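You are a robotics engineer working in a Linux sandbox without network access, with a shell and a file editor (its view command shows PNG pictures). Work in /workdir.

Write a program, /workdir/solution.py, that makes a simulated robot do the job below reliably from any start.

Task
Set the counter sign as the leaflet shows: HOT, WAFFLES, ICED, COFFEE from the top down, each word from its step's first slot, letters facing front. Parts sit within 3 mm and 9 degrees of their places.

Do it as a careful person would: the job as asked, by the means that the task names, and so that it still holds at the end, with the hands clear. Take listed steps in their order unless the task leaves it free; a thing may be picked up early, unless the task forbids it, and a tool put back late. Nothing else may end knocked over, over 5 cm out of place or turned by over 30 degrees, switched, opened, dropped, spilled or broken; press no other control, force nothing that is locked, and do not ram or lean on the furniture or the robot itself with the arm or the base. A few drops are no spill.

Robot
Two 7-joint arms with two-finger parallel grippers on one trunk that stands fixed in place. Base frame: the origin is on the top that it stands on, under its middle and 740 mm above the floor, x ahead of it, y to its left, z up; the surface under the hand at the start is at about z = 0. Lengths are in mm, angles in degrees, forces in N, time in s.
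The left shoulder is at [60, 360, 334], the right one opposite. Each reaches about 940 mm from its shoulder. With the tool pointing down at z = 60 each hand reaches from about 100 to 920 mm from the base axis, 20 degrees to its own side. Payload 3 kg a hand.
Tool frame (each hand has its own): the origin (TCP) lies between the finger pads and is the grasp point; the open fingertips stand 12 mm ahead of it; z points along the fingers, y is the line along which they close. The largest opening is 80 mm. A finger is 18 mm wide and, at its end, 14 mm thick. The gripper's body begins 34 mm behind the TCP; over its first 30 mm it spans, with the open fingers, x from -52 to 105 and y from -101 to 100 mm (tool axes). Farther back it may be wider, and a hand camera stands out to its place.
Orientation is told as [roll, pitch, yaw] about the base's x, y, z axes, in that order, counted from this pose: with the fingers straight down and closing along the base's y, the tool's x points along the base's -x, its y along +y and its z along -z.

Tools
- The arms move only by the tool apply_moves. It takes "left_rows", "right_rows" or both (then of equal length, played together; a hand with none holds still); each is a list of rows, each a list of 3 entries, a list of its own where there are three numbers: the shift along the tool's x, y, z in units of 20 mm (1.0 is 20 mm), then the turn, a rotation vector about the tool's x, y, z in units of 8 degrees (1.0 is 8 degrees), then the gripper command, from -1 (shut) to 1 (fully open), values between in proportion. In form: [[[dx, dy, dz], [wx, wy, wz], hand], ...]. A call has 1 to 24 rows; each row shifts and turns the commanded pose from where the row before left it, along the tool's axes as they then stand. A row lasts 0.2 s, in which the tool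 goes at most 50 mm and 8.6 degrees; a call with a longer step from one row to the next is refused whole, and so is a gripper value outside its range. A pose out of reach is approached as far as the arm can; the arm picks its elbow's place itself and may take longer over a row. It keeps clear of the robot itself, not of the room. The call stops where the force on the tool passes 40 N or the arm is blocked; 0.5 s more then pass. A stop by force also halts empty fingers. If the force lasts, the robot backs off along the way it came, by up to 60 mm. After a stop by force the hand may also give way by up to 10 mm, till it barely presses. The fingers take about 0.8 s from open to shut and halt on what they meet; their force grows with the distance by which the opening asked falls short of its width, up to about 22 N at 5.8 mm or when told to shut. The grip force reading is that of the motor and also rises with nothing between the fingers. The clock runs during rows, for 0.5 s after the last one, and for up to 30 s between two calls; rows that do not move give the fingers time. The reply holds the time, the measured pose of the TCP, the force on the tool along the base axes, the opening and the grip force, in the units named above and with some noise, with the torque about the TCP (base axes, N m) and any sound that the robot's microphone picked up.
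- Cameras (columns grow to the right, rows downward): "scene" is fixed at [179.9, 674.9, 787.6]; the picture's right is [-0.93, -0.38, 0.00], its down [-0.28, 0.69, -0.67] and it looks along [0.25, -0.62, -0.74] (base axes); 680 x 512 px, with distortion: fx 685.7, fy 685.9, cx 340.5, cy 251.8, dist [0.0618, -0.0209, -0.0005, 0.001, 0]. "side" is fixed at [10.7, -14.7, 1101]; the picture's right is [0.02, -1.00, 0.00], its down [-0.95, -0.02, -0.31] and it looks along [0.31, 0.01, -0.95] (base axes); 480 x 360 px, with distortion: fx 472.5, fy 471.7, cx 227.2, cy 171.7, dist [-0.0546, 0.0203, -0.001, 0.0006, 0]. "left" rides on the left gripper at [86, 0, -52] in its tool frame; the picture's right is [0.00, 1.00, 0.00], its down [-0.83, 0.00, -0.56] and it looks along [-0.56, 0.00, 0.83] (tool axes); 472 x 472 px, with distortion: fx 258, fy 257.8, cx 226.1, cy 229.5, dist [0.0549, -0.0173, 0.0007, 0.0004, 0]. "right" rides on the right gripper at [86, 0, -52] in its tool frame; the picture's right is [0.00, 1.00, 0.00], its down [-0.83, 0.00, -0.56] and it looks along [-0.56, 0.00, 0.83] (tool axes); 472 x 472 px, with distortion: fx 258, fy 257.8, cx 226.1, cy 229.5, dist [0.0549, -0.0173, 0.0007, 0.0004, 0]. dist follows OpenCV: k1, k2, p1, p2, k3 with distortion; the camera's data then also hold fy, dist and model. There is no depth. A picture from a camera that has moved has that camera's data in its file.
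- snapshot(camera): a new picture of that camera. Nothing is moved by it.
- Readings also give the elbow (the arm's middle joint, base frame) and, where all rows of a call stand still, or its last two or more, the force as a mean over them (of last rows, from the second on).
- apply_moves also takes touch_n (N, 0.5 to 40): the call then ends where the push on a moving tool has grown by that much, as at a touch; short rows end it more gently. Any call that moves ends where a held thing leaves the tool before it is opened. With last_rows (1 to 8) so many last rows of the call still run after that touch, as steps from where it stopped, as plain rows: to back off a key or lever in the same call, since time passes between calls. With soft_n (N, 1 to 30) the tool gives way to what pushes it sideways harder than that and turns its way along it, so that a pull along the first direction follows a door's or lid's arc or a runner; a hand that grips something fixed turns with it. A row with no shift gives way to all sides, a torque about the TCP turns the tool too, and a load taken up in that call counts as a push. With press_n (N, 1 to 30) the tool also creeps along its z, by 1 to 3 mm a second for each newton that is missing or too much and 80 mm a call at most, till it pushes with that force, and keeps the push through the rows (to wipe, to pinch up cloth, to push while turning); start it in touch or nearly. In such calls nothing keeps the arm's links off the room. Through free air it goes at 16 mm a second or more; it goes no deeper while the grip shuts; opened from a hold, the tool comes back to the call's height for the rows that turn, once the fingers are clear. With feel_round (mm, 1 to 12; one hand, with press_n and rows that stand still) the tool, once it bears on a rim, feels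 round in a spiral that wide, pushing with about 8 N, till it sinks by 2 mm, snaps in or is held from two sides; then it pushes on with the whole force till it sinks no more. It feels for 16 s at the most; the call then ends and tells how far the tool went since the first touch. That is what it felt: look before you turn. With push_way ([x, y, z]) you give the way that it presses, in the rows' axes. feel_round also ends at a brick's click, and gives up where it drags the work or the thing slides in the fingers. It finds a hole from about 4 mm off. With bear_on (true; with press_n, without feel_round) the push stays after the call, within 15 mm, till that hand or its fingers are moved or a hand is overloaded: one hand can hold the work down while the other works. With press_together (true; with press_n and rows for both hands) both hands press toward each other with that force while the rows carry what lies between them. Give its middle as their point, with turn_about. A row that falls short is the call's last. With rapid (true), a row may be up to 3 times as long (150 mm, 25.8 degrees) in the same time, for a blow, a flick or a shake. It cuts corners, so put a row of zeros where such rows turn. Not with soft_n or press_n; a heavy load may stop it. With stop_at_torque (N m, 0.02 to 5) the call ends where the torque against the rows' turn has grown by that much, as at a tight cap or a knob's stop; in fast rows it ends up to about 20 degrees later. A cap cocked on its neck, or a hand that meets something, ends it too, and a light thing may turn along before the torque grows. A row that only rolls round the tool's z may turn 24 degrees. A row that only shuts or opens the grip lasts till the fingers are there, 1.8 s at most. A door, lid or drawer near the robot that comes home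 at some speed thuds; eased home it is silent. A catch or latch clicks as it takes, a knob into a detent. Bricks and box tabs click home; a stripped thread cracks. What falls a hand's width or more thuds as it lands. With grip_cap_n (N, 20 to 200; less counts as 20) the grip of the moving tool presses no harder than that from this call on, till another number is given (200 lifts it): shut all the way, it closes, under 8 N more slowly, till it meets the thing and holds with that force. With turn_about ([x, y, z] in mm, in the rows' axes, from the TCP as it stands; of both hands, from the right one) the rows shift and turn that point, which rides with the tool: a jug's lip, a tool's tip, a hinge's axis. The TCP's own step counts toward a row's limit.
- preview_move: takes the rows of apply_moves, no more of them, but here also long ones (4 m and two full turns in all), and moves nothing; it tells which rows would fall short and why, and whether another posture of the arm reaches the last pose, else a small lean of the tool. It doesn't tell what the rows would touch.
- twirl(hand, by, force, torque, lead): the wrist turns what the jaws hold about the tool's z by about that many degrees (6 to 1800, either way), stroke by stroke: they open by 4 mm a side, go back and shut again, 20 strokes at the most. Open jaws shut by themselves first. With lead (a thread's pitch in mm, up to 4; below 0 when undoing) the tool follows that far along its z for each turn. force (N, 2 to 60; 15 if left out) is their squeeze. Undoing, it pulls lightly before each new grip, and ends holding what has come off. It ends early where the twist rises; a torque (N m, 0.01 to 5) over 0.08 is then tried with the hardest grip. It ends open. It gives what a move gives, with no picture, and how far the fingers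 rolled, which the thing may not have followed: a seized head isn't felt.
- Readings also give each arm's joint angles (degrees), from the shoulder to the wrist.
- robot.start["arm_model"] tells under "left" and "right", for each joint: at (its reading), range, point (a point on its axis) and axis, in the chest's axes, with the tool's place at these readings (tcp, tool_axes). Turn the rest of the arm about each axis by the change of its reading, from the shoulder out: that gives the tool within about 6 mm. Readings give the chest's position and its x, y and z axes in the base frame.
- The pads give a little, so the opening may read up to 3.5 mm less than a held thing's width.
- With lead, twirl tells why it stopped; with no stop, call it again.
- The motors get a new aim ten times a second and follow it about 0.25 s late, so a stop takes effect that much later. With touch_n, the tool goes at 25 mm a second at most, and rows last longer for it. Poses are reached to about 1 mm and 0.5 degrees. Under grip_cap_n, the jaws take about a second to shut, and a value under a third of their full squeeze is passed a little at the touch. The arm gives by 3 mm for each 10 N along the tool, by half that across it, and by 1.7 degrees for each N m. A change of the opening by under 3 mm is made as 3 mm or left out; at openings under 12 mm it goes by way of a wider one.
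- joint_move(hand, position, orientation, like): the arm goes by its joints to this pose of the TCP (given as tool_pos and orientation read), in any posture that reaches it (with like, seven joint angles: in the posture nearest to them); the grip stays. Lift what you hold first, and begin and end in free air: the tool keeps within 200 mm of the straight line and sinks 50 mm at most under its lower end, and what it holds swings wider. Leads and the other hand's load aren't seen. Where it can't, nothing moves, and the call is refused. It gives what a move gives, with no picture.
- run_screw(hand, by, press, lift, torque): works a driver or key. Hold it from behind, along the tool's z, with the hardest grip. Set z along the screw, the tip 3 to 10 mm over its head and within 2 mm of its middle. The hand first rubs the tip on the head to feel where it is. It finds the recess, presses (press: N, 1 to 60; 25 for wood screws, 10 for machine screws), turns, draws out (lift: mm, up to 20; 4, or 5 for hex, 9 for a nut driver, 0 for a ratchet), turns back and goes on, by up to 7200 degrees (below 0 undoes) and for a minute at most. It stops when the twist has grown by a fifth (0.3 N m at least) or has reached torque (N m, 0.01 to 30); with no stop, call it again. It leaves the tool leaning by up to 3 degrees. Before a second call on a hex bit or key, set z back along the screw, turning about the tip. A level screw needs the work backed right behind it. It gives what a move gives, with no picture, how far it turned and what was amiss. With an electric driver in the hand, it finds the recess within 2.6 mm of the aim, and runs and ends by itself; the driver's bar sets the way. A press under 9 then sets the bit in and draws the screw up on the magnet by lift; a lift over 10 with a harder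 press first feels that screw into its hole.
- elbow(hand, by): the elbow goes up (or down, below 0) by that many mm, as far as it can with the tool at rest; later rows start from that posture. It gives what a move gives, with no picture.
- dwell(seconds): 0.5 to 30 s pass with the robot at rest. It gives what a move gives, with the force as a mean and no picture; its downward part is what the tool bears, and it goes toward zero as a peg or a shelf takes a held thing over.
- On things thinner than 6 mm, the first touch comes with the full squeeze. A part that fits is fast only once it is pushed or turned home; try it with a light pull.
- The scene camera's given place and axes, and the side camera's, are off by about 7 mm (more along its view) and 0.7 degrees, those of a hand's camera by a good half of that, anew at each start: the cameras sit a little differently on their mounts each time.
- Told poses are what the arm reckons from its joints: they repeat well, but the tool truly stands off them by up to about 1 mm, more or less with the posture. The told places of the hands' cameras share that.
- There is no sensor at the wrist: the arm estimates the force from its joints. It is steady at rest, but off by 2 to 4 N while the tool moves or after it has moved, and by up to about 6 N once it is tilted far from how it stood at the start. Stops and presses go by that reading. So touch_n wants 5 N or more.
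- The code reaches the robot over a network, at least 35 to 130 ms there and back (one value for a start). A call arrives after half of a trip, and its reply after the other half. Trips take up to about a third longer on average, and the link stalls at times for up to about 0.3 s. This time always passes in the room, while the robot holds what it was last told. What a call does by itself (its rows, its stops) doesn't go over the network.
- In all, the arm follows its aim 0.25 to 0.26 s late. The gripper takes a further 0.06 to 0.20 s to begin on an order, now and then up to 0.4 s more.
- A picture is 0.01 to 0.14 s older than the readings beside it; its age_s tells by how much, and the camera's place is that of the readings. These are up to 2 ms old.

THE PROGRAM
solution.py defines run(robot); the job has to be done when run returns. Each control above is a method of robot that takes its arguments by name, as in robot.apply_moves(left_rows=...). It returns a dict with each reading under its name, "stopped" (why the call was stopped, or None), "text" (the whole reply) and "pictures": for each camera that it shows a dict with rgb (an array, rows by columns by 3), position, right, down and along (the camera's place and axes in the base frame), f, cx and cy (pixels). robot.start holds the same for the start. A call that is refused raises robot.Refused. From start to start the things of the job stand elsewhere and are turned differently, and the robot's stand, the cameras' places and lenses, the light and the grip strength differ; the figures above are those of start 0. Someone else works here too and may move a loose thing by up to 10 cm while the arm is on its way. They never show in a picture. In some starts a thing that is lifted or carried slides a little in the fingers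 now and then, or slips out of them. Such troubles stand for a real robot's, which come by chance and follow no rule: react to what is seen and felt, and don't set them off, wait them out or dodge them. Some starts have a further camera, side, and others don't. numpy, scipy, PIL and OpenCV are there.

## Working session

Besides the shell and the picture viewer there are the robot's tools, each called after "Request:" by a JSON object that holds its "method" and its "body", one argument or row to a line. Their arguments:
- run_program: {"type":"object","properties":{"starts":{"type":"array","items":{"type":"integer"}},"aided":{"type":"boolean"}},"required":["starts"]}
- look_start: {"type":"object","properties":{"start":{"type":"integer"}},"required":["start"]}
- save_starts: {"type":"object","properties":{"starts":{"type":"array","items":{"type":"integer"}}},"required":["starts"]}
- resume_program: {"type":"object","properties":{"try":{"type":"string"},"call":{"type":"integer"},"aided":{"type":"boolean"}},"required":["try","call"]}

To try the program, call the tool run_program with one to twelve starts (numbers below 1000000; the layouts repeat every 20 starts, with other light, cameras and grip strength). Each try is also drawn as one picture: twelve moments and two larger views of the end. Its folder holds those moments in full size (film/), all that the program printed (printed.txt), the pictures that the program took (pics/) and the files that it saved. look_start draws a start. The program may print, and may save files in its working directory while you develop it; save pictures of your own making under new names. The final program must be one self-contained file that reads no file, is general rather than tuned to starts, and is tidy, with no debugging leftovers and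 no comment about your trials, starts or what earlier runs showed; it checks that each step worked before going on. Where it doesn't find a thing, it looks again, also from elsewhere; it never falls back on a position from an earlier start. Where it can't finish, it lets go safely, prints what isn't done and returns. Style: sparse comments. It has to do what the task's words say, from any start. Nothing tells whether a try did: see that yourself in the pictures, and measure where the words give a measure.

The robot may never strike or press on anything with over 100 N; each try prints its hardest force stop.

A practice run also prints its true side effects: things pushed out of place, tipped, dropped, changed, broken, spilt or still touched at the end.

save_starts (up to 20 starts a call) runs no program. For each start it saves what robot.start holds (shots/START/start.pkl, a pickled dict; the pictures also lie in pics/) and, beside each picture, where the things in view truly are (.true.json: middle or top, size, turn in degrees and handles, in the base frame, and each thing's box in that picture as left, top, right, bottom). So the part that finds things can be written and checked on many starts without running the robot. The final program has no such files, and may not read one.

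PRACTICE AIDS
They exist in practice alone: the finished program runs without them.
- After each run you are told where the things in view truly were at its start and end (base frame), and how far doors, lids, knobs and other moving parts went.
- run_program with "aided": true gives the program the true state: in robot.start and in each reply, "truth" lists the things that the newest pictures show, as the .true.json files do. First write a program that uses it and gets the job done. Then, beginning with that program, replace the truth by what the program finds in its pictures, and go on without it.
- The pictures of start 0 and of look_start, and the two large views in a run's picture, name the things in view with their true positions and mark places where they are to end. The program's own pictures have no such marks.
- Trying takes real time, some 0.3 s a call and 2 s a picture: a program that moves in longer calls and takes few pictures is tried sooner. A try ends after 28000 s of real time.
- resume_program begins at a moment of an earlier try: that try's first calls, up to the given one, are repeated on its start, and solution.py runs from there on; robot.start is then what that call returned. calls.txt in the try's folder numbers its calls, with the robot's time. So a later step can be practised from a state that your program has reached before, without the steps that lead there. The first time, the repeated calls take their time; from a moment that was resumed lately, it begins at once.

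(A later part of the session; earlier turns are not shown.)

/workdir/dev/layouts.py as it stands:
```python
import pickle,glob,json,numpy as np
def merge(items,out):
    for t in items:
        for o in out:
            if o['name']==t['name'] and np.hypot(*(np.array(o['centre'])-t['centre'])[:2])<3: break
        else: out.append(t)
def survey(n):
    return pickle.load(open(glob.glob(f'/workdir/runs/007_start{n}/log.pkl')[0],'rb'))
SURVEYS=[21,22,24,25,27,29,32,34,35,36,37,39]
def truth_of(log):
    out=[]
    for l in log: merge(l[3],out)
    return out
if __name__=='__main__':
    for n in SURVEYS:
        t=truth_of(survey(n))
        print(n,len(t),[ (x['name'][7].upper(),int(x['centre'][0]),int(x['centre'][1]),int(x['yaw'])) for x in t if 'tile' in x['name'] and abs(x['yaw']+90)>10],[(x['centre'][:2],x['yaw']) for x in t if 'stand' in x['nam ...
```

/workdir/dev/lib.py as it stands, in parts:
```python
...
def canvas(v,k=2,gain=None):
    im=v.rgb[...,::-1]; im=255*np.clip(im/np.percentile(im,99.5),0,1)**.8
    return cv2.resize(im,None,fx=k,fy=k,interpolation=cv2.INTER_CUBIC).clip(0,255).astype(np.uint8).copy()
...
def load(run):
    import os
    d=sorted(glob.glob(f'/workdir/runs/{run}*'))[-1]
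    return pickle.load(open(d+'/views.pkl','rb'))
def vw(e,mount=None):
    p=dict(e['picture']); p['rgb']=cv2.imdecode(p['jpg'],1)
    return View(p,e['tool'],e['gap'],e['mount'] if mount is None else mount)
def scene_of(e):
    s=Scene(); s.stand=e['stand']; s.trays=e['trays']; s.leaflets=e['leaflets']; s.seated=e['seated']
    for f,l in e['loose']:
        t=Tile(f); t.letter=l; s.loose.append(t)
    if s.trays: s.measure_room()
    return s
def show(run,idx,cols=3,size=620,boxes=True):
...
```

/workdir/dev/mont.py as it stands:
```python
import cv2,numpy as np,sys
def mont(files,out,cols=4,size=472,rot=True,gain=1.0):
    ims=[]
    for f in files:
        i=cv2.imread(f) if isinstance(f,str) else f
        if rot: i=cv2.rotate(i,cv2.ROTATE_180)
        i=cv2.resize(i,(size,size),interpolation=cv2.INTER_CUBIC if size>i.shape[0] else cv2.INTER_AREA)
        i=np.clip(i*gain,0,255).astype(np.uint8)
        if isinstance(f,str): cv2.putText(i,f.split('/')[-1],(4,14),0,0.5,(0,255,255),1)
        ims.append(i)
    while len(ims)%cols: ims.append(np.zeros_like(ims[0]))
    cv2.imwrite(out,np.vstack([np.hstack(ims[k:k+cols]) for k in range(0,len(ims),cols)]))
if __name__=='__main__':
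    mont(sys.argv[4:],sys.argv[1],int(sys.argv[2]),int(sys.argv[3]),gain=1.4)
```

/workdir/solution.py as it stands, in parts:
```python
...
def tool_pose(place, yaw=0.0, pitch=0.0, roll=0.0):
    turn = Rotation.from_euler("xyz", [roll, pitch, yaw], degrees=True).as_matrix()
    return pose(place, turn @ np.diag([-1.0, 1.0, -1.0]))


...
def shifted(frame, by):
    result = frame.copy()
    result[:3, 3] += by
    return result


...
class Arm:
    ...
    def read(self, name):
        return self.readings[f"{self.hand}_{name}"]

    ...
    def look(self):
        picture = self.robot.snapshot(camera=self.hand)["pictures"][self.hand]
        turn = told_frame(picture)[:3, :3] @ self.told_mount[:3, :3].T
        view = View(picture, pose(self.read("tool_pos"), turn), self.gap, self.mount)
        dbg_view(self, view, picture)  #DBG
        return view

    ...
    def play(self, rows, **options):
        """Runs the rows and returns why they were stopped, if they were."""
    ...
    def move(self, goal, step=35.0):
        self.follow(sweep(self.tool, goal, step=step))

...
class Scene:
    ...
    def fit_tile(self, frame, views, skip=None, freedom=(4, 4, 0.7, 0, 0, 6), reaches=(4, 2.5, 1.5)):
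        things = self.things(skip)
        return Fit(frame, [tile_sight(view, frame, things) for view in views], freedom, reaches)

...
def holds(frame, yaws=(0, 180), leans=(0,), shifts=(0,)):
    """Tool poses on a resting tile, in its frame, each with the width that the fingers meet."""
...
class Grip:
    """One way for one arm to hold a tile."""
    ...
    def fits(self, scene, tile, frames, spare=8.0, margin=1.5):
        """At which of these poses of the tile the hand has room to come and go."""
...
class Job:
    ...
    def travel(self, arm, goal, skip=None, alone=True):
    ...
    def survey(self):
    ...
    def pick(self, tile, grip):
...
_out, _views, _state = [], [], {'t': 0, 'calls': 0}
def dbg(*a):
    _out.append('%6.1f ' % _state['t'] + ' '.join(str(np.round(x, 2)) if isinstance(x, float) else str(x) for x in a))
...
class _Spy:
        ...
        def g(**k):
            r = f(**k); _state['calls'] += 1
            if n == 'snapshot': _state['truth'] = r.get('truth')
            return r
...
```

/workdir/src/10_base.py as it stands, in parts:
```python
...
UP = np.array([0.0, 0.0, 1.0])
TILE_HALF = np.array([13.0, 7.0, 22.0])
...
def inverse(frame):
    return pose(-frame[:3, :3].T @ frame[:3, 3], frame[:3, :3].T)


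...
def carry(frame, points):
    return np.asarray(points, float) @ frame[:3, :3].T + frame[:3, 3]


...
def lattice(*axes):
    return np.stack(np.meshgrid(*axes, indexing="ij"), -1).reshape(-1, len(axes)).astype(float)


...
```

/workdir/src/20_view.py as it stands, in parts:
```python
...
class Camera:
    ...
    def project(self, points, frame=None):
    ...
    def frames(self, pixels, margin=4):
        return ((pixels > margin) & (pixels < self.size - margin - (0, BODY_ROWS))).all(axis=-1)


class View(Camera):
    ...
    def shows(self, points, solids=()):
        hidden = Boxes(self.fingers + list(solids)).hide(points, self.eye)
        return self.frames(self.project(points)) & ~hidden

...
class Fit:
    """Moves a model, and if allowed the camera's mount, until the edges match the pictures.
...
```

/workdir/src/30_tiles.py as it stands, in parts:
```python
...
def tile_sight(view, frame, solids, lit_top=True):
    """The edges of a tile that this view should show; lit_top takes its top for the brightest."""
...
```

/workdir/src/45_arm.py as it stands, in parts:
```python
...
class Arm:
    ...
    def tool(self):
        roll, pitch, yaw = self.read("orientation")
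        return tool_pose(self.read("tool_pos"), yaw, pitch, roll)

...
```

```bash
cd /workdir && ls runs && ls runs/009*/ && grep -v "view\|named\|  tile" runs/009*/out.txt | cut -c1-190 | head -150; nproc; free -g
```

```text
002_start0
003_start0
004_start0
005_start0
006_start0
007_start21
007_start22
007_start24
007_start25
007_start27
007_start29
007_start32
007_start34
007_start35
007_start36
007_start37
007_start39
008_start40
009_start40
calls.txt
film
film.png
out.txt
pics
printed.txt
solution.py
views.pkl
  20.0 calib left 1.0 1.0 [312.01 -39.47  -0.22] -86.89 [-0.44  0.55 -0.34  0.34  0.21 -0.09]
  42.8 calib right 1.0 1.0 [311.25 -39.47  -0.37] -86.75 [-1.32  0.27 -0.06  0.14  0.58 -0.22]
  50.4 tray [356.63 244.59] -3.0 points 0 None
  50.4 tray [ 368. -311.] 0.0 points 150 (array([-0.87, -0.  ,  0.5 ]), array([ 536.77, -269.81,   -0.  ]))
  50.4 missing 0
  62.1 read [ 268.31 -312.43   26.  ] left [ 292.76 -312.35  118.27] 0.03
  74.8 read [452.44 178.13  26.  ] left [367.31 182.67 145.38] -3.0
  79.9 read [253.49 190.37  26.  ] left [182.83 167.06  78.73] -33.54
  84.2 read [362.16 333.71  26.  ] left [352.41 334.4   72.97] -3.64
  90.5 read [260.6  309.87  26.  ] left [233.57 212.15  78.73] -13.68
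  97.0 read [396.79 228.62  26.  ] left [377.43 283.85  85.94] -70.61
 106.1 read [ 340.24 -297.18   26.  ] left [ 291.53 -115.67  144.62] -119.75
 113.1 read [ 310.02 -260.4    26.  ] left [ 374.68 -204.83  145.38] -139.27
 122.2 read [362.16 333.71  26.  ] left [300.59 337.7   78.73] -3.64
 129.2 read [396.79 228.62  26.  ] left [471.71 136.84 114.25] 79.39
 134.2 read [362.16 333.71  26.  ] left [295.81 338.   143.73] -3.64
 134.2 unread []
 134.2 FILL C [ 367.71 -222.31   26.  ] -90 right 14.0 seat
 140.8   refit [ 0.05 -0.06 -0.2   0.    0.   -0.5 ] 10 1.00
 142.2   refit [-0.21  0.11 -0.12  0.    0.   -0.79] 16 0.80
 142.2   settle miss [-0.45 -0.04  6.82] [0.3  0.1  0.85]
 143.4   settle miss [ 0.05  0.46 -0.08] [-0.2   0.1  -0.06]
 144.6   settle miss [-0.25 -0.24  0.42] [ 0.3   0.1  -0.05]
 146.7   gap 13.9 [ 0.13  0.15 -0.08]
 146.7   in hand [-2.57 -0.16 -1.3   0.    0.7   0.  ] 10 0.91 [0.25 0.21 0.19]
 152.3   in hand [-3.07 -0.37 -1.73  0.    1.14  0.  ] 10 0.91 [0.25 0.21 0.19]
 152.3   stand [ 0.11  0.05 -0.14  0.1 ] 27 0.96 [0.1  0.08 0.11]
 153.7   in hand [-2.61 -0.23 -1.53  0.    0.17  0.  ] 11 1.00 [0.25 0.21 0.23]
 153.7   stand [-0.09 -0.09  0.05  0.02] 22 0.96 [0.08 0.07 0.09]
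 153.7   settle miss [-0.14  0.05  4.27] [0.2  0.01 0.24]
 155.0   settle miss [ 0.46 -0.45  0.47] [-0.1  -0.01 -0.06]
 156.2   settle miss [-0.14  0.25  0.07] [-0.1  -0.01 -0.06]
 157.7   down [ 0.16  0.65 -0.43] [-0.7, 0.2, 3.3] None
 159.9 FILL O [ 340.24 -297.18   26.  ] -180 left 14.0 seat
 171.6   refit [ 0.09 -0.42 -0.03  0.    0.   -1.53] 8 0.80
 172.8   refit [-0.05 -0.23  0.07  0.    0.    0.87] 14 0.70
 172.8   settle miss [0.11 0.33 7.55] [ 0.    0.1  -0.69]
 174.1   settle miss [ 0.31  0.23 -0.45] [ 0.    0.1  -0.19]
 175.3   settle miss [-0.49  0.23  0.35] [-0.   -0.2   0.11]
 176.4   settle miss [-0.09 -0.67 -0.15] [-0.   -0.2   0.11]
 179.9   gap 13.9 [-0.81 -0.34  0.35]
 179.9   in hand [ 1.34  0.28 -0.94  0.    0.07  0.  ] 15 1.00 [0.23 0.19 0.19]
 186.2   in hand [ 2.64  0.36 -1.64  0.   -0.63  0.  ] 13 0.93 [0.23 0.19 0.19]
 186.2   stand [ 0.1  -0.09  0.08 -0.37] 27 1.00 [0.11 0.1  0.09]
 187.7   in hand [ 0.55  0.28 -0.03  0.   -0.58  0.  ] 10 0.71 [0.57 0.33 0.32]
 187.7   stand [ 0.43 -0.58 -0.33 -0.01] 17 1.00 [0.1  0.18 0.16]
 187.7   settle miss [-0.22  0.25  4.28] [-0.29 -0.12 -0.19]
 188.9   settle miss [-0.42 -0.35  0.38] [ 0.21 -0.19  0.31]
 190.1   settle miss [ 0.48 -0.15  0.18] [ 0.28  0.31 -0.19]
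 191.3   settle miss [-0.72  0.45  0.18] [-0.29 -0.12 -0.19]
 193.6   STOP stopped in row 3 (left hand): the force on the tool changed by as much as was asked; the commanded pose now lies on the row's line, as far along as the tool got
 193.6   down [0.28 0.25 9.78] [1.4, 0.3, 0.8] stopped in row 3 (left hand): the force on the tool changed by as much as was asked; the commanded pose now lies on the row's line, as far alon
 212.7   FEEL [-1.72  0.65 -2.12] [2.0, -1.1, 9.0] None
 215.3 FILL F [362.16 333.71  26.  ] -94 right 14.0 seat
 225.8   refit [-0.79 -0.11 -0.19  0.    0.    0.3 ] 10 1.00
 227.1   refit [-0.08  0.21 -0.45  0.    0.   -0.12] 15 0.75
 227.1   settle miss [ 0.51 -0.4   7.24] [0.31 0.08 0.16]
 228.3   settle miss [-0.19 -0.1   0.04] [-0.19  0.11  0.16]
 230.7   gap 13.9 [ 0.08  0.32 -0.26]
 230.7   in hand [-1.89 -0.04 -1.16  0.    0.71  0.  ] 9 0.82 [0.26 0.21 0.26]
 234.8   in hand [-2.22 -0.04 -1.44  0.   -0.02  0.  ] 11 1.00 [0.26 0.23 0.2 ]
 234.8   stand [-0.91  0.58 -0.06  0.22] 42 1.00 [0.05 0.06 0.07]
 236.3   in hand [1.08 0.59 2.39 0.   2.49 0.  ] 9 0.82 [0.23 0.19 0.18]
 236.3   stand [0.01 0.26 0.4  0.03] 22 0.88 [0.05 0.06 0.09]
 236.3   settle miss [-0.96  1.55  4.34] [ 0.18  0.41 -0.13]
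 237.6   settle miss [ 0.64 -0.75  0.14] [ 0.11 -0.09  0.37]
 238.7   settle miss [-0.86  0.05 -0.06] [-0.4  -0.02 -0.13]
 239.9   settle miss [ 0.24  0.25 -0.06] [ 0.01 -0.1  -0.13]
 241.8   STOP stopped in row 5 (right hand): the force on the tool changed by as much as was asked; the commanded pose now lies on the row's line, as far along as the tool got
 241.8   down [ 0.04  0.35 -0.36] [0.5, -0.1, 2.3] stopped in row 5 (right hand): the force on the tool changed by as much as was asked; the commanded pose now lies on the row's line, as far
 244.1 FILL F [ 467.61 -251.85   26.  ] -90 right 14.0 seat
 249.3   refit [ 0.23 -0.17 -0.18  0.    0.    0.54] 10 1.00
 250.6   refit [ 0.01  0.09 -0.38  0.    0.   -0.19] 15 0.75
 250.6   settle miss [-0.06 -0.16  6.97] [ 0.1   0.   -0.02]
 251.8   settle miss [-0.26  0.14  0.87] [-0.2  -0.    0.18]
 254.2   gap 13.9 [ 0.37  0.14 -0.83]
 254.2   in hand [-2.46  0.06 -1.02  0.    0.58  0.  ] 11 1.00 [0.25 0.2  0.19]
 259.1   ELBOW [  44.01 -388.13  659.05] [-26.0, -347.0, 648.9]
 260.7   in hand [-2.36  0.16 -0.98  0.    0.57  0.  ] 10 0.91 [0.28 0.25 0.21]
 260.7   stand [ 0.21 -0.41 -0.14 -0.03] 46 1.00 [0.05 0.06 0.06]
 262.1   in hand [-1.25  0.39  0.19  0.    1.12  0.  ] 11 1.00 [0.24 0.19 0.19]
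 262.1   stand [-0.41  0.02  0.15  0.07] 22 0.88 [0.06 0.06 0.08]
 262.1   settle miss [-0.13 -0.27  3.51] [ 0.1   0.01 -0.17]
 263.4   settle miss [-0.23 -0.27  0.81] [0.1  0.01 0.33]
 264.6   settle miss [ 0.07  0.33 -0.39] [-0.4   0.08 -0.27]
 266.2   down [-0.43  0.33 -0.29] [0.4, 0.5, 0.5] None
 268.6 FILL E [ 467.75 -311.89   26.  ] -90 right 14.0 seat
 274.3   refit [-0.07 -0.03 -0.24  0.    0.    0.26] 10 1.00
 275.5   refit [ 0.05  0.21 -0.39  0.    0.   -0.18] 12 0.60
 275.5   settle miss [ 0.57 -0.59  8.12] [-0.1   0.4  -0.13]
 276.8   settle miss [-0.23  0.91 -0.68] [ 0.4  -0.2   0.37]
 278.0   settle miss [0.37 0.11 0.32] [-0.1  -0.2  -0.13]
 279.1   settle miss [-0.43 -0.59 -0.08] [-0.1  -0.2  -0.13]
 282.8   gap 13.9 [-0.62 -0.32  0.62]
 282.8   in hand [-2.39 -0.02 -1.08  0.    0.26  0.  ] 10 0.91 [0.25 0.21 0.19]
 287.3   ELBOW [  54.86 -368.21  660.52] [-14.0, -324.9, 650.0]
 288.2   in hand [-2.2   0.01 -0.97  0.    0.24  0.  ] 11 1.00 [0.25 0.21 0.19]
 288.2   stand [ 0.06  0.15 -0.28 -0.01] 47 1.00 [0.05 0.06 0.06]
 289.7   in hand [-1.37  0.18  0.1   0.    1.02  0.  ] 11 1.00 [0.25 0.2  0.19]
 289.7   stand [ 0.23 -0.    0.44 -0.02] 22 0.96 [0.09 0.06 0.09]
 289.7   settle miss [ 0.58 -0.78  4.39] [ 0.11 -0.19  0.25]
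 291.0   settle miss [-0.42 -0.08 -0.71] [-0.01  0.2  -0.15]
 292.2   settle miss [-0.12  0.92  0.19] [-0.01  0.2  -0.15]
 293.3   settle miss [-0.42 -0.38 -0.01] [ 0.02 -0.3  -0.05]
 295.9   STOP stopped in row 4 (right hand): the force on the tool changed by as much as was asked; the commanded pose now lies on the row's line, as far along as the tool got
 295.9   down [ 0.38 -0.28  7.09] [0.2, 1.0, 0.3] stopped in row 4 (right hand): the force on the tool changed by as much as was asked; the commanded pose now lies on the row's line, as far 
 315.0   FEEL [-0.32 -0.08 -3.11] [-3.1, 0.5, 12.7] None
 318.1 FILL E [ 368.56 -401.84   26.  ] -90 right 14.0 seat
 319.9   ELBOW [  55.27 -367.58  660.54] [-28.0, -315.9, 644.9]
 323.6   refit [-0.83 -0.23 -0.13  0.    0.    0.37] 10 1.00
 324.9   refit [-0.01  0.07 -0.12  0.    0.    0.  ] 10 0.50
 324.9 EXC Traceback (most recent call last):
  File "solution.py", line 1414, in run
    _state['job'].run()
    ~~~~~~~~~~~~~~~~~^^
  File "solution.py", line 1371, in run
    self.fill(step, slot, letter)
    ~~~~~~~~~^^^^^^^^^^^^^^^^^^^^
  File "solution.py", line 1359, in fill
    self.pick(tile, grip)
    ~~~~~~~~~^^^^^^^^^^^^
  File "solution.py", line 1273, in pick
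    ~~~~~~~~~~^^^^^^^^^^^^^
  File "solution.py", line 1291, in refit
    raise Trouble("the tile is not where it was")
<run_path>.Trouble: the tile is not where it was

 324.9 END seated 5 calls 229 real 189 cpu 43
2
               total        used        free      shared  buff/cache   available
Mem:               3           0           3           0           0           3
Swap:              0           0           0
```

```bash
cd /workdir/dev && python3 -c "
from lib import *
show('009',[21,22,23,24,25,28],3,620,False)"
```

```text
(no output)
```

View /workdir/view/a.png

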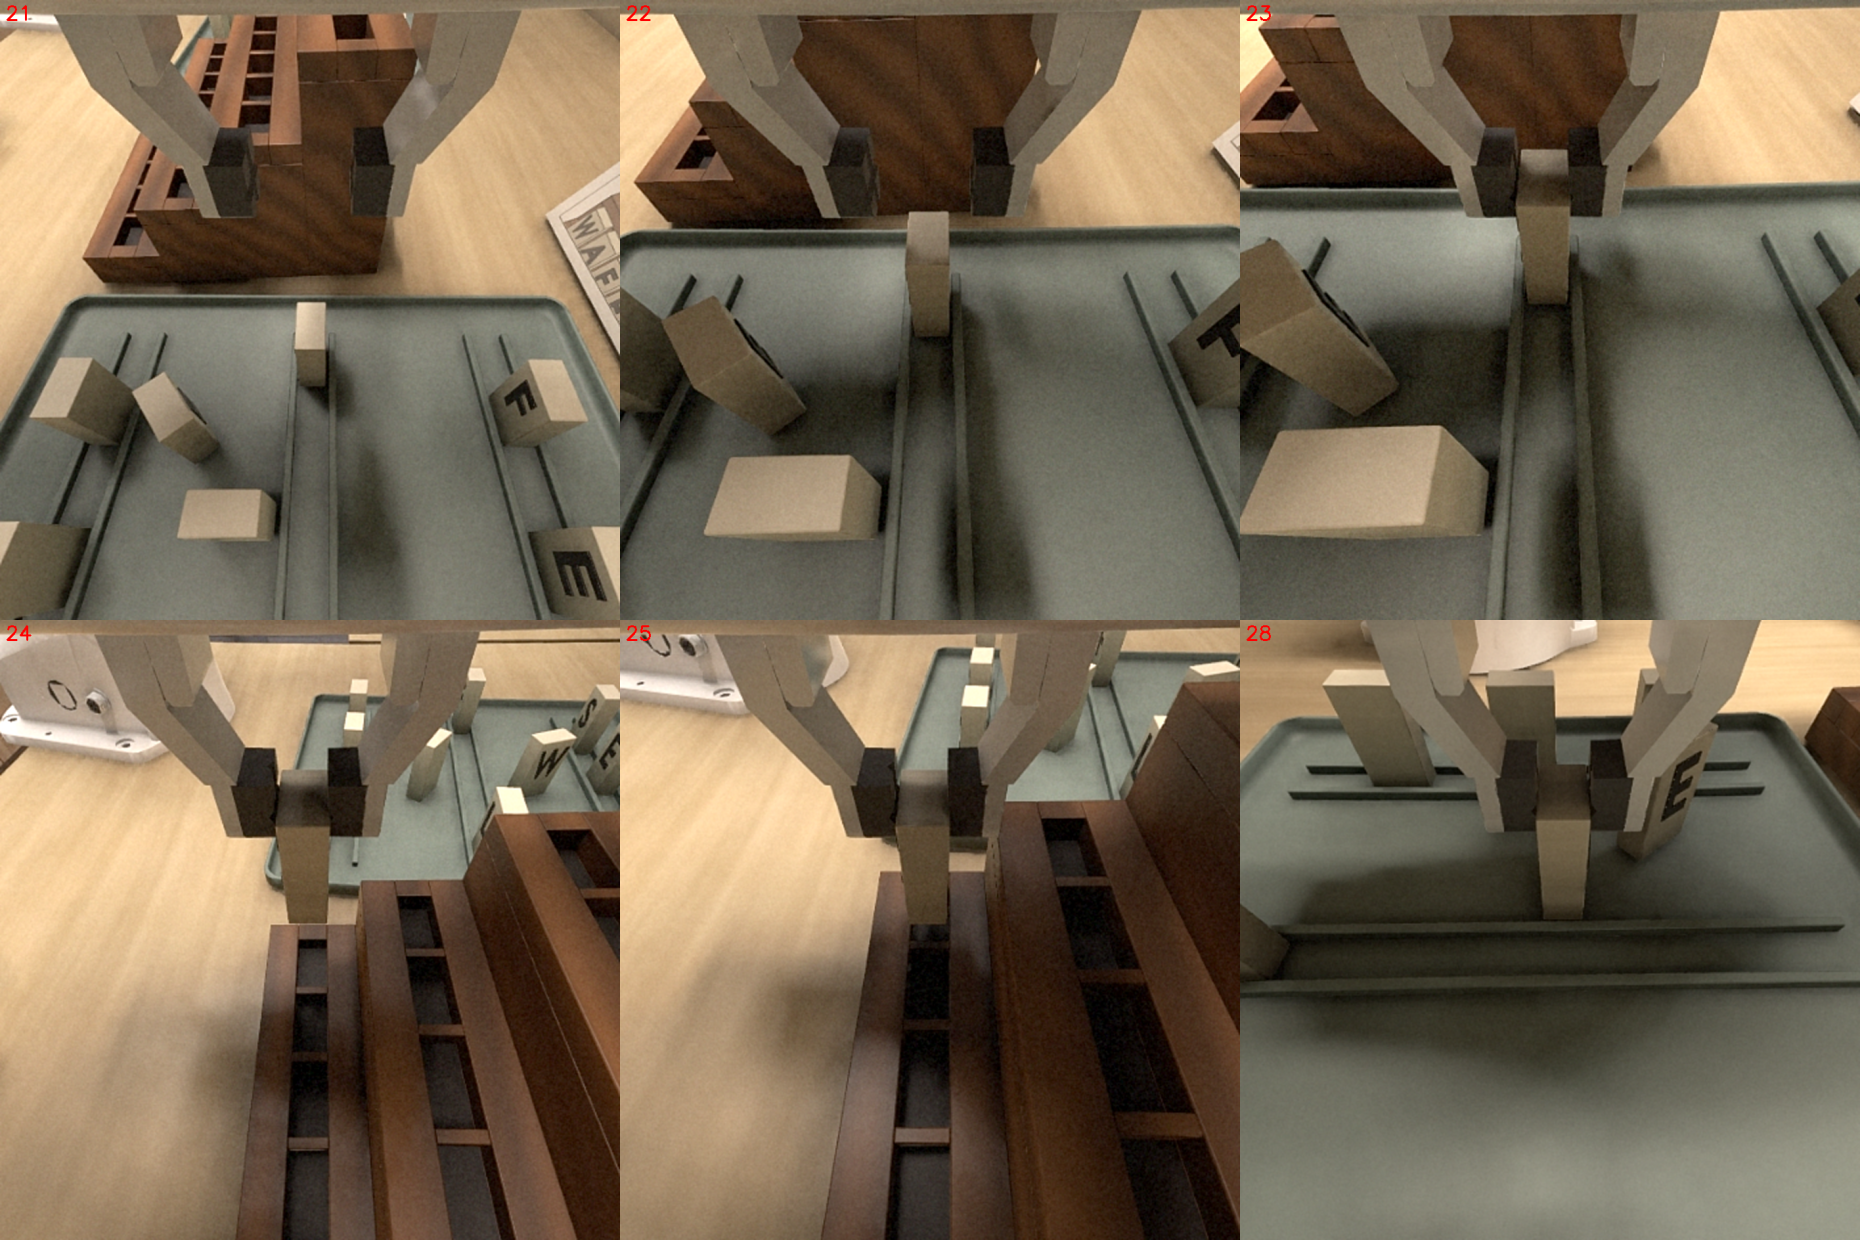

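```bash
cd /workdir/dev && cat > t_hand.py <<'E'
from lib import *
import sys
L=load(sys.argv[1]); ims=[]
for i in map(int,sys.argv[2:]):
    e=L[i]; v=vw(e); k=6; im=canvas(v,k)
    f=v.tool@inverse(e['hold'])
    c=v.project(f[:3,3]+UP*8); 
    p=carry(f,lattice(*[(-1,1)]*3)*TILE_HALF)
    for q in (v.project(p)+.5)*k-.5: cv2.circle(im,tuple(q.astype(int)),3,(0,255,0),-1)
    x,y=(c*k).astype(int)
    im=im[max(y-450,0):y+450,x-300:x+300]
    im=cv2.rotate(im,cv2.ROTATE_180); cv2.putText(im,str(i),(8,30),0,1,(0,0,255),2); ims.append(im)
cv2.imwrite('/workdir/view/a.png',np.hstack(ims))
E
python3 t_hand.py 009 23 24 28
```

```text
(no output)
```

View /workdir/view/a.png

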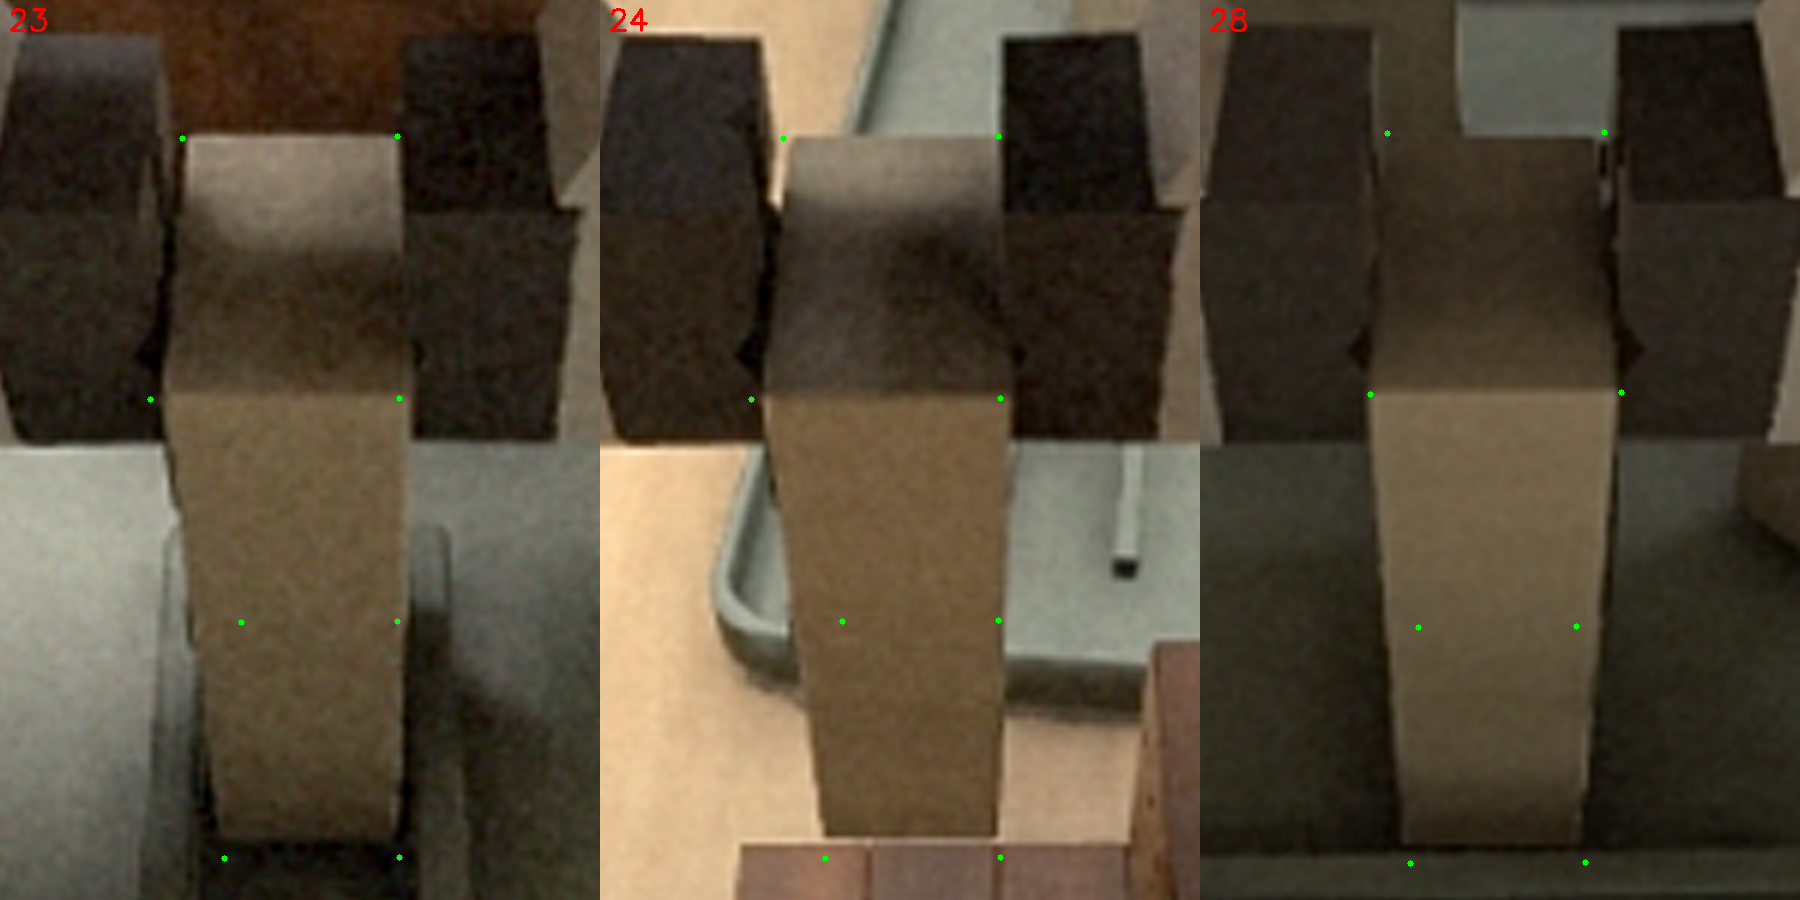

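```bash
cd /workdir/dev && cat ../runs/009*/printed.txt | cut -c1-300 | head -30; cat > t_side.py <<'E'
from lib import *
import sys
L=load('009'); out=[]
for i,e in enumerate(L[:21]):
    v=vw(e); s=scene_of(e)
    for f,l in e['loose']:
        p=carry(f,lattice(*[(-1,1)]*3)*TILE_HALF)
        if v.frames(v.project(p)).all() and v.shows(p,[(t.frame,TILE_HALF) for t in s.loose if t.frame is not f]).all():
            d=v.eye-f[:3,3]; el=np.degrees(np.arctan2(d[2],np.hypot(*d[:2])))
            out.append((np.linalg.norm(d)+el*3,i,f,el))
out.sort(key=lambda x:x[0]); ims=[]
for _,i,f,el in out[:4]:
    v=vw(L[i]); k=6; im=canvas(v,k)
    fit=Fit(f,[tile_sight(v,f,[])],(3,3,.1,0,0,3),(3,2,1.5)); f=fit.frame
    p=carry(f,lattice(*[(-1,1)]*3)*TILE_HALF)
    for q in (v.project(p)+.5)*k-.5: cv2.circle(im,tuple(q.astype(int)),3,(0,255,0),-1)
    x,y=(v.project(f[:3,3])*k).astype(int)
    im=cv2.copyMakeBorder(im,400,400,400,400,0)[y+50:y+750,x+170:x+630]
    print(i,el); ims.append(cv2.rotate(im,cv2.ROTATE_180))
cv2.imwrite('/workdir/view/a.png',np.hstack(ims))
E
python3 t_side.py
```

```text
solution.py:1122: RuntimeWarning: invalid value encountered in power
  return np.minimum(detail, 1.3) ** 1.5 * (facing > 0.3) * seen.mean(axis=1) ** 3
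EXC <run_path>.Trouble: the tile is not where it was
 324.9 END seated 5 calls 229 real 189 cpu 43
15 32.480448168775034
15 29.55683077812376
15 63.67547473179408
13 49.84800577230144
```

View /workdir/view/a.png

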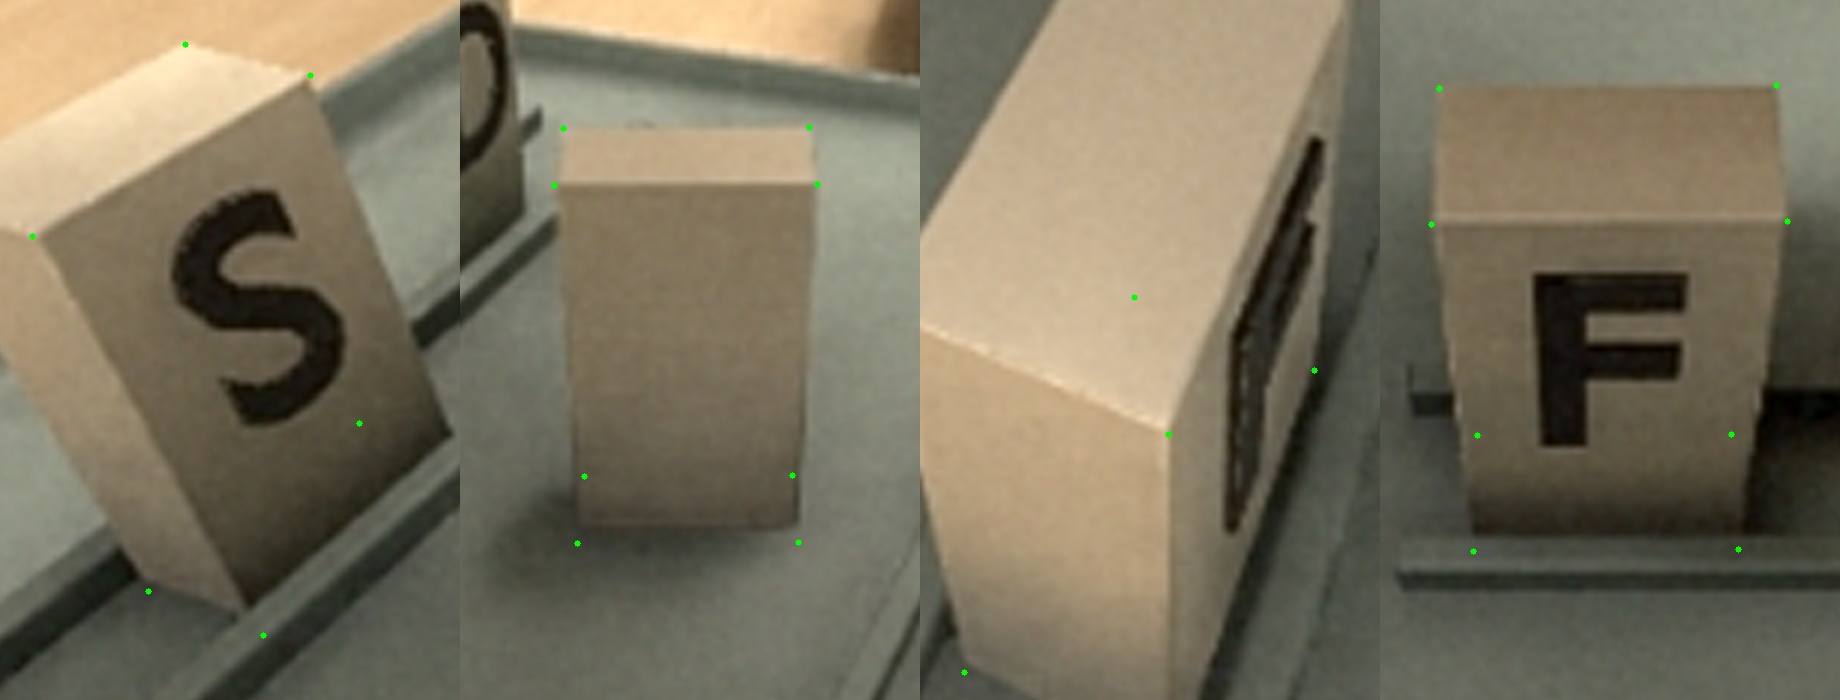

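```bash
cd /workdir && mkdir -p exp && cat > exp/e1.py <<'E'

def job_run(self):
    self.survey()
    L, R = self.arms
    s = self.scene
    tile = min((t for t in s.loose if t.frame[1, 3] > 0), key=lambda t: abs(t.frame[0, 3] - 440))
    grip = [g for g in (Grip(L, *h) for h in holds(tile.frame)) if g.fits(s, tile, tile.frame)[0]][0]
    Job.refit = lambda self, tile, views: setattr(tile, 'frame', self.scene.fit_tile(tile.frame, views[:1], tile, (4, 4, 0.3, 0, 0, 6), (8, 4, 2)).frame)
    self.pick(tile, grip)
    self.travel(L, tool_pose((420, 120, 300), -90))
    z = [[0, 0, 0], [0, 0, 0], -1]
    def rel(*steps, **k):
        L.play([[list(np.array(st, float) / 20), [0, 0, 0], -1] for st in steps], **k)
        return np.r_[L.read('tool_pos'), L.read('orientation')]
    p0 = rel((0, 0, 0))
    for i in range(5): dbg('still', rel((0, 0, 0)) - p0)
    for i in range(6): dbg('updown', rel((0, 0, -5), (0, 0, 0), (0, 0, 5)) - p0)
    for i in range(6): dbg('x+.25', rel((0.25, 0, 0)) - p0)
    for i in range(6): dbg('x-.25', rel((-0.25, 0, 0)) - p0)
    for i in range(6): dbg('y+.25', rel((0, 0.25, 0)) - p0)
    for i in range(6): dbg('y-.25', rel((0, -0.25, 0)) - p0)
    for i in range(6): dbg('z+2', rel((0, 0, 2)) - p0)
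    for i in range(3): dbg('z-4', rel((0, 0, -4)) - p0)
    for d in ((5, 0, 0), (-5, 0, 0), (0, 5, 0), (0, -5, 0)): dbg('from', d, rel(d, (0, 0, 0), -np.array(d)) - p0)
    R.opening = 80
    for yaw in (0, -90):
        L.move(tool_pose((420, 120, 300), yaw))
        for dist, dz in ((330, 20), (230, -45)):
            t = tool_pose((0, 0, 0), 90, -56)
            eye = np.array([420, 120 - dist, 300 + dz])
            try:
                R.move(shifted(t, eye - t[:3, :3] @ R.mount[:3, 3]), step=25)
            except Trouble as e: dbg(e)
            v = R.look(); _views[-1]['other'] = L.tool
    L.move(tool_pose((420, 20, 300), -90)); v = R.look(); _views[-1]['other'] = L.tool
Job.run = job_run
E
cat src/*.py exp/e1.py > solution.py
```

```text
(no output)
```

Request:
{"method": "run_program", "body": {
  "starts": [40],
  "aided": true
}}

```text
start 40: the program ran to its end; ended at 127 s after 123 calls; force stops 0; side effects: sign d9 is still touched; picture: runs/010_start40/film.png
truly, at the start (base frame, mm): sign stand middle [312.0, -40.0, 64.0], turned -87.0 degrees; letter c tile middle [253.0, 190.0, 26.0], turned -94.0 degrees; letter o tile middle [268.0, -313.0, 26.0], turned -90.0 degrees; letter f tile middle [362.0, 333.0, 26.0], turned -94.0 degrees; letter f tile middle [260.0, 309.0, 26.0], turned -94.0 degrees; letter e tile middle [456.0, 237.0, 26.0], turned -94.0 degrees; letter e tile middle [368.0, -403.0, 26.0], turned -90.0 degrees; letter i tile middle [268.0, -373.0, 26.0], turned -90.0 degrees; letter c tile middle [368.0, -223.0, 26.0], turned -90.0 degrees; letter e tile middle [468.0, -313.0, 26.0], turned -90.0 degrees; letter d tile middle [452.0, 177.0, 26.0], turned -94.0 degrees; letter w tile middle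 [397.0, 227.0, 26.0], turned 19.0 degrees; letter a tile middle [268.0, -253.0, 26.0], turned -90.0 degrees; letter f tile middle [468.0, -253.0, 26.0], turned -90.0 degrees; letter f tile middle [468.0, -373.0, 26.0], turned -90.0 degrees; letter l tile middle [351.0, 153.0, 26.0], turned -94.0 degrees
truly, at the end (base frame, mm): sign stand middle [312.0, -40.0, 64.0], turned -87.0 degrees; letter c tile middle [253.0, 190.0, 26.0], turned -94.0 degrees; letter o tile middle [268.0, -313.0, 26.0], turned -90.0 degrees; letter f tile middle [362.0, 333.0, 26.0], turned -94.0 degrees; letter f tile middle [260.0, 309.0, 26.0], turned -94.0 degrees; letter e tile middle [456.0, 237.0, 26.0], turned -94.0 degrees; letter e tile middle [368.0, -403.0, 26.0], turned -90.0 degrees; letter i tile middle [268.0, -373.0, 26.0], turned -90.0 degrees; letter c tile middle [368.0, -223.0, 26.0], turned -90.0 degrees; letter e tile middle [468.0, -313.0, 26.0], turned -90.0 degrees; letter d tile middle [420.0, 20.0, 276.0], turned -90.0 degrees; letter w tile middle [397.0, 227.0, 26.0], turned 19.0 degrees; letter a tile middle [268.0, -253.0, 26.0], turned -90.0 degrees; letter f tile middle [468.0, -253.0, 26.0], turned -90.0 degrees; letter f tile middle [468.0, -373.0, 26.0], turned -90.0 degrees; letter l tile middle [351.0, 153.0, 26.0], turned -94.0 degrees
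 127.3 END seated 0 calls 123 real 69 cpu 7
```

```bash
cd /workdir/dev && grep -v "named\|  tile" ../runs/010*/out.txt | cut -c1-150 | sed -n '20,100p'; python3 -c "
from lib import *
L=load('010'); n=len(L); show('010',range(n-5,n),3,620,False)"
```

```text
  61.2   settle miss [-0.43  0.17  0.26] [ 0.28 -0.32 -0.16]
  62.4   settle miss [ 0.57 -0.13  0.06] [-0.19  0.21 -0.16]
  65.7   gap 13.9 [ 0.26  0.15 -0.64]
  65.7   [view 12]
  65.7   in hand [-0.4  -0.18  0.    0.   -0.76  0.  ] 15 1.00 [0.23 0.18 0.19]
  70.3 still [0. 0. 0. 0. 0. 0.]
  71.0 still [0. 0. 0. 0. 0. 0.]
  71.8 still [0. 0. 0. 0. 0. 0.]
  72.6 still [0. 0. 0. 0. 0. 0.]
  73.3 still [0. 0. 0. 0. 0. 0.]
  74.5 updown [ 0.1 -0.1 -0.2  0.   0.   0. ]
  75.6 updown [ 0.1 -0.1  0.3  0.   0.   0. ]
  76.8 updown [ 0.1 -0.1 -0.4  0.   0.   0. ]
  78.0 updown [0.1 0.  0.  0.  0.  0. ]
  79.1 updown [0.1 0.  0.3 0.  0.  0. ]
  80.3 updown [0. 0. 0. 0. 0. 0.]
  81.0 x+.25 [0.  0.  0.1 0.  0.  0. ]
  81.8 x+.25 [0.  0.  0.1 0.  0.  0. ]
  82.5 x+.25 [0.  0.  0.1 0.  0.  0. ]
  83.3 x+.25 [-0.1  1.   0.   0.   0.   0. ]
  84.1 x+.25 [-0.1  0.9  0.   0.   0.   0. ]
  84.8 x+.25 [-0.1  0.9  0.   0.   0.   0. ]
  85.6 x-.25 [-0.1  0.9  0.   0.   0.   0. ]
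  86.4 x-.25 [-0.1  0.9  0.   0.   0.   0. ]
  87.1 x-.25 [-0.1  0.9  0.   0.   0.   0. ]
  87.9 x-.25 [-0.2 -0.1  0.   0.   0.   0. ]
  88.6 x-.25 [-0.2  0.   0.   0.   0.   0. ]
  89.4 x-.25 [-0.2  0.   0.   0.   0.   0. ]
  90.2 y+.25 [ 0.5 -0.1  0.1  0.   0.   0. ]
  90.9 y+.25 [ 0.4 -0.2  0.1  0.   0.   0. ]
  91.7 y+.25 [ 0.4 -0.2  0.1  0.   0.   0. ]
  92.5 y+.25 [ 1.4 -0.4  0.1  0.   0.   0. ]
  93.2 y+.25 [ 1.4 -0.4  0.1  0.   0.   0. ]
  94.0 y+.25 [ 1.4 -0.4  0.1  0.   0.   0. ]
  94.7 y-.25 [ 1.4 -0.4  0.1  0.   0.   0. ]
  95.5 y-.25 [ 1.4 -0.4  0.1  0.   0.   0. ]
  96.2 y-.25 [ 1.4 -0.4  0.1  0.   0.   0. ]
  97.0 y-.25 [ 0.4 -0.3  0.   0.   0.   0. ]
  97.8 y-.25 [ 0.5 -0.3  0.   0.   0.   0. ]
  98.5 y-.25 [ 0.5 -0.3  0.   0.   0.   0. ]
  99.3 z+2 [ 0.4 -0.4 -1.7  0.   0.   0. ]
 100.0 z+2 [ 0.3 -0.3 -3.9  0.   0.   0. ]
 100.8 z+2 [ 0.4 -0.1 -6.1  0.   0.   0. ]
 101.6 z+2 [ 0.6 -0.3 -7.7  0.   0.   0. ]
 102.3 z+2 [  0.3   0.  -10.2   0.    0.    0. ]
 103.1 z+2 [  0.5  -0.3 -11.6   0.    0.    0. ]
 103.8 z-4 [ 0.3 -0.1 -7.6  0.   0.   0. ]
 104.6 z-4 [ 0.3 -0.4 -4.4  0.   0.   0. ]
 105.4 z-4 [ 0.4 -0.1 -0.1  0.   0.   0. ]
 106.5 from (5, 0, 0) [ 0.4  0.2 -0.4  0.   0.1  0. ]
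 107.7 from (-5, 0, 0) [ 0.3 -0.6  0.   0.   0.   0. ]
 108.9 from (0, 5, 0) [ 0.4 -0.4 -0.6  0.   0.   0. ]
 110.0 from (0, -5, 0) [ 0.3 -0.4  0.2  0.   0.   0. ]
 117.9   ELBOW [ -14.   -384.32  651.22] [32.0, -501.0, 626.9]
 117.9   [view 13]
 119.6   [view 14]
 124.4   ELBOW [ -13.61 -384.2   651.32] [33.0, -502.0, 627.0]
 124.4   [view 15]
 126.0   [view 16]
 127.3   [view 17]
 127.3 END seated 0 calls 123 real 69 cpu 7
```

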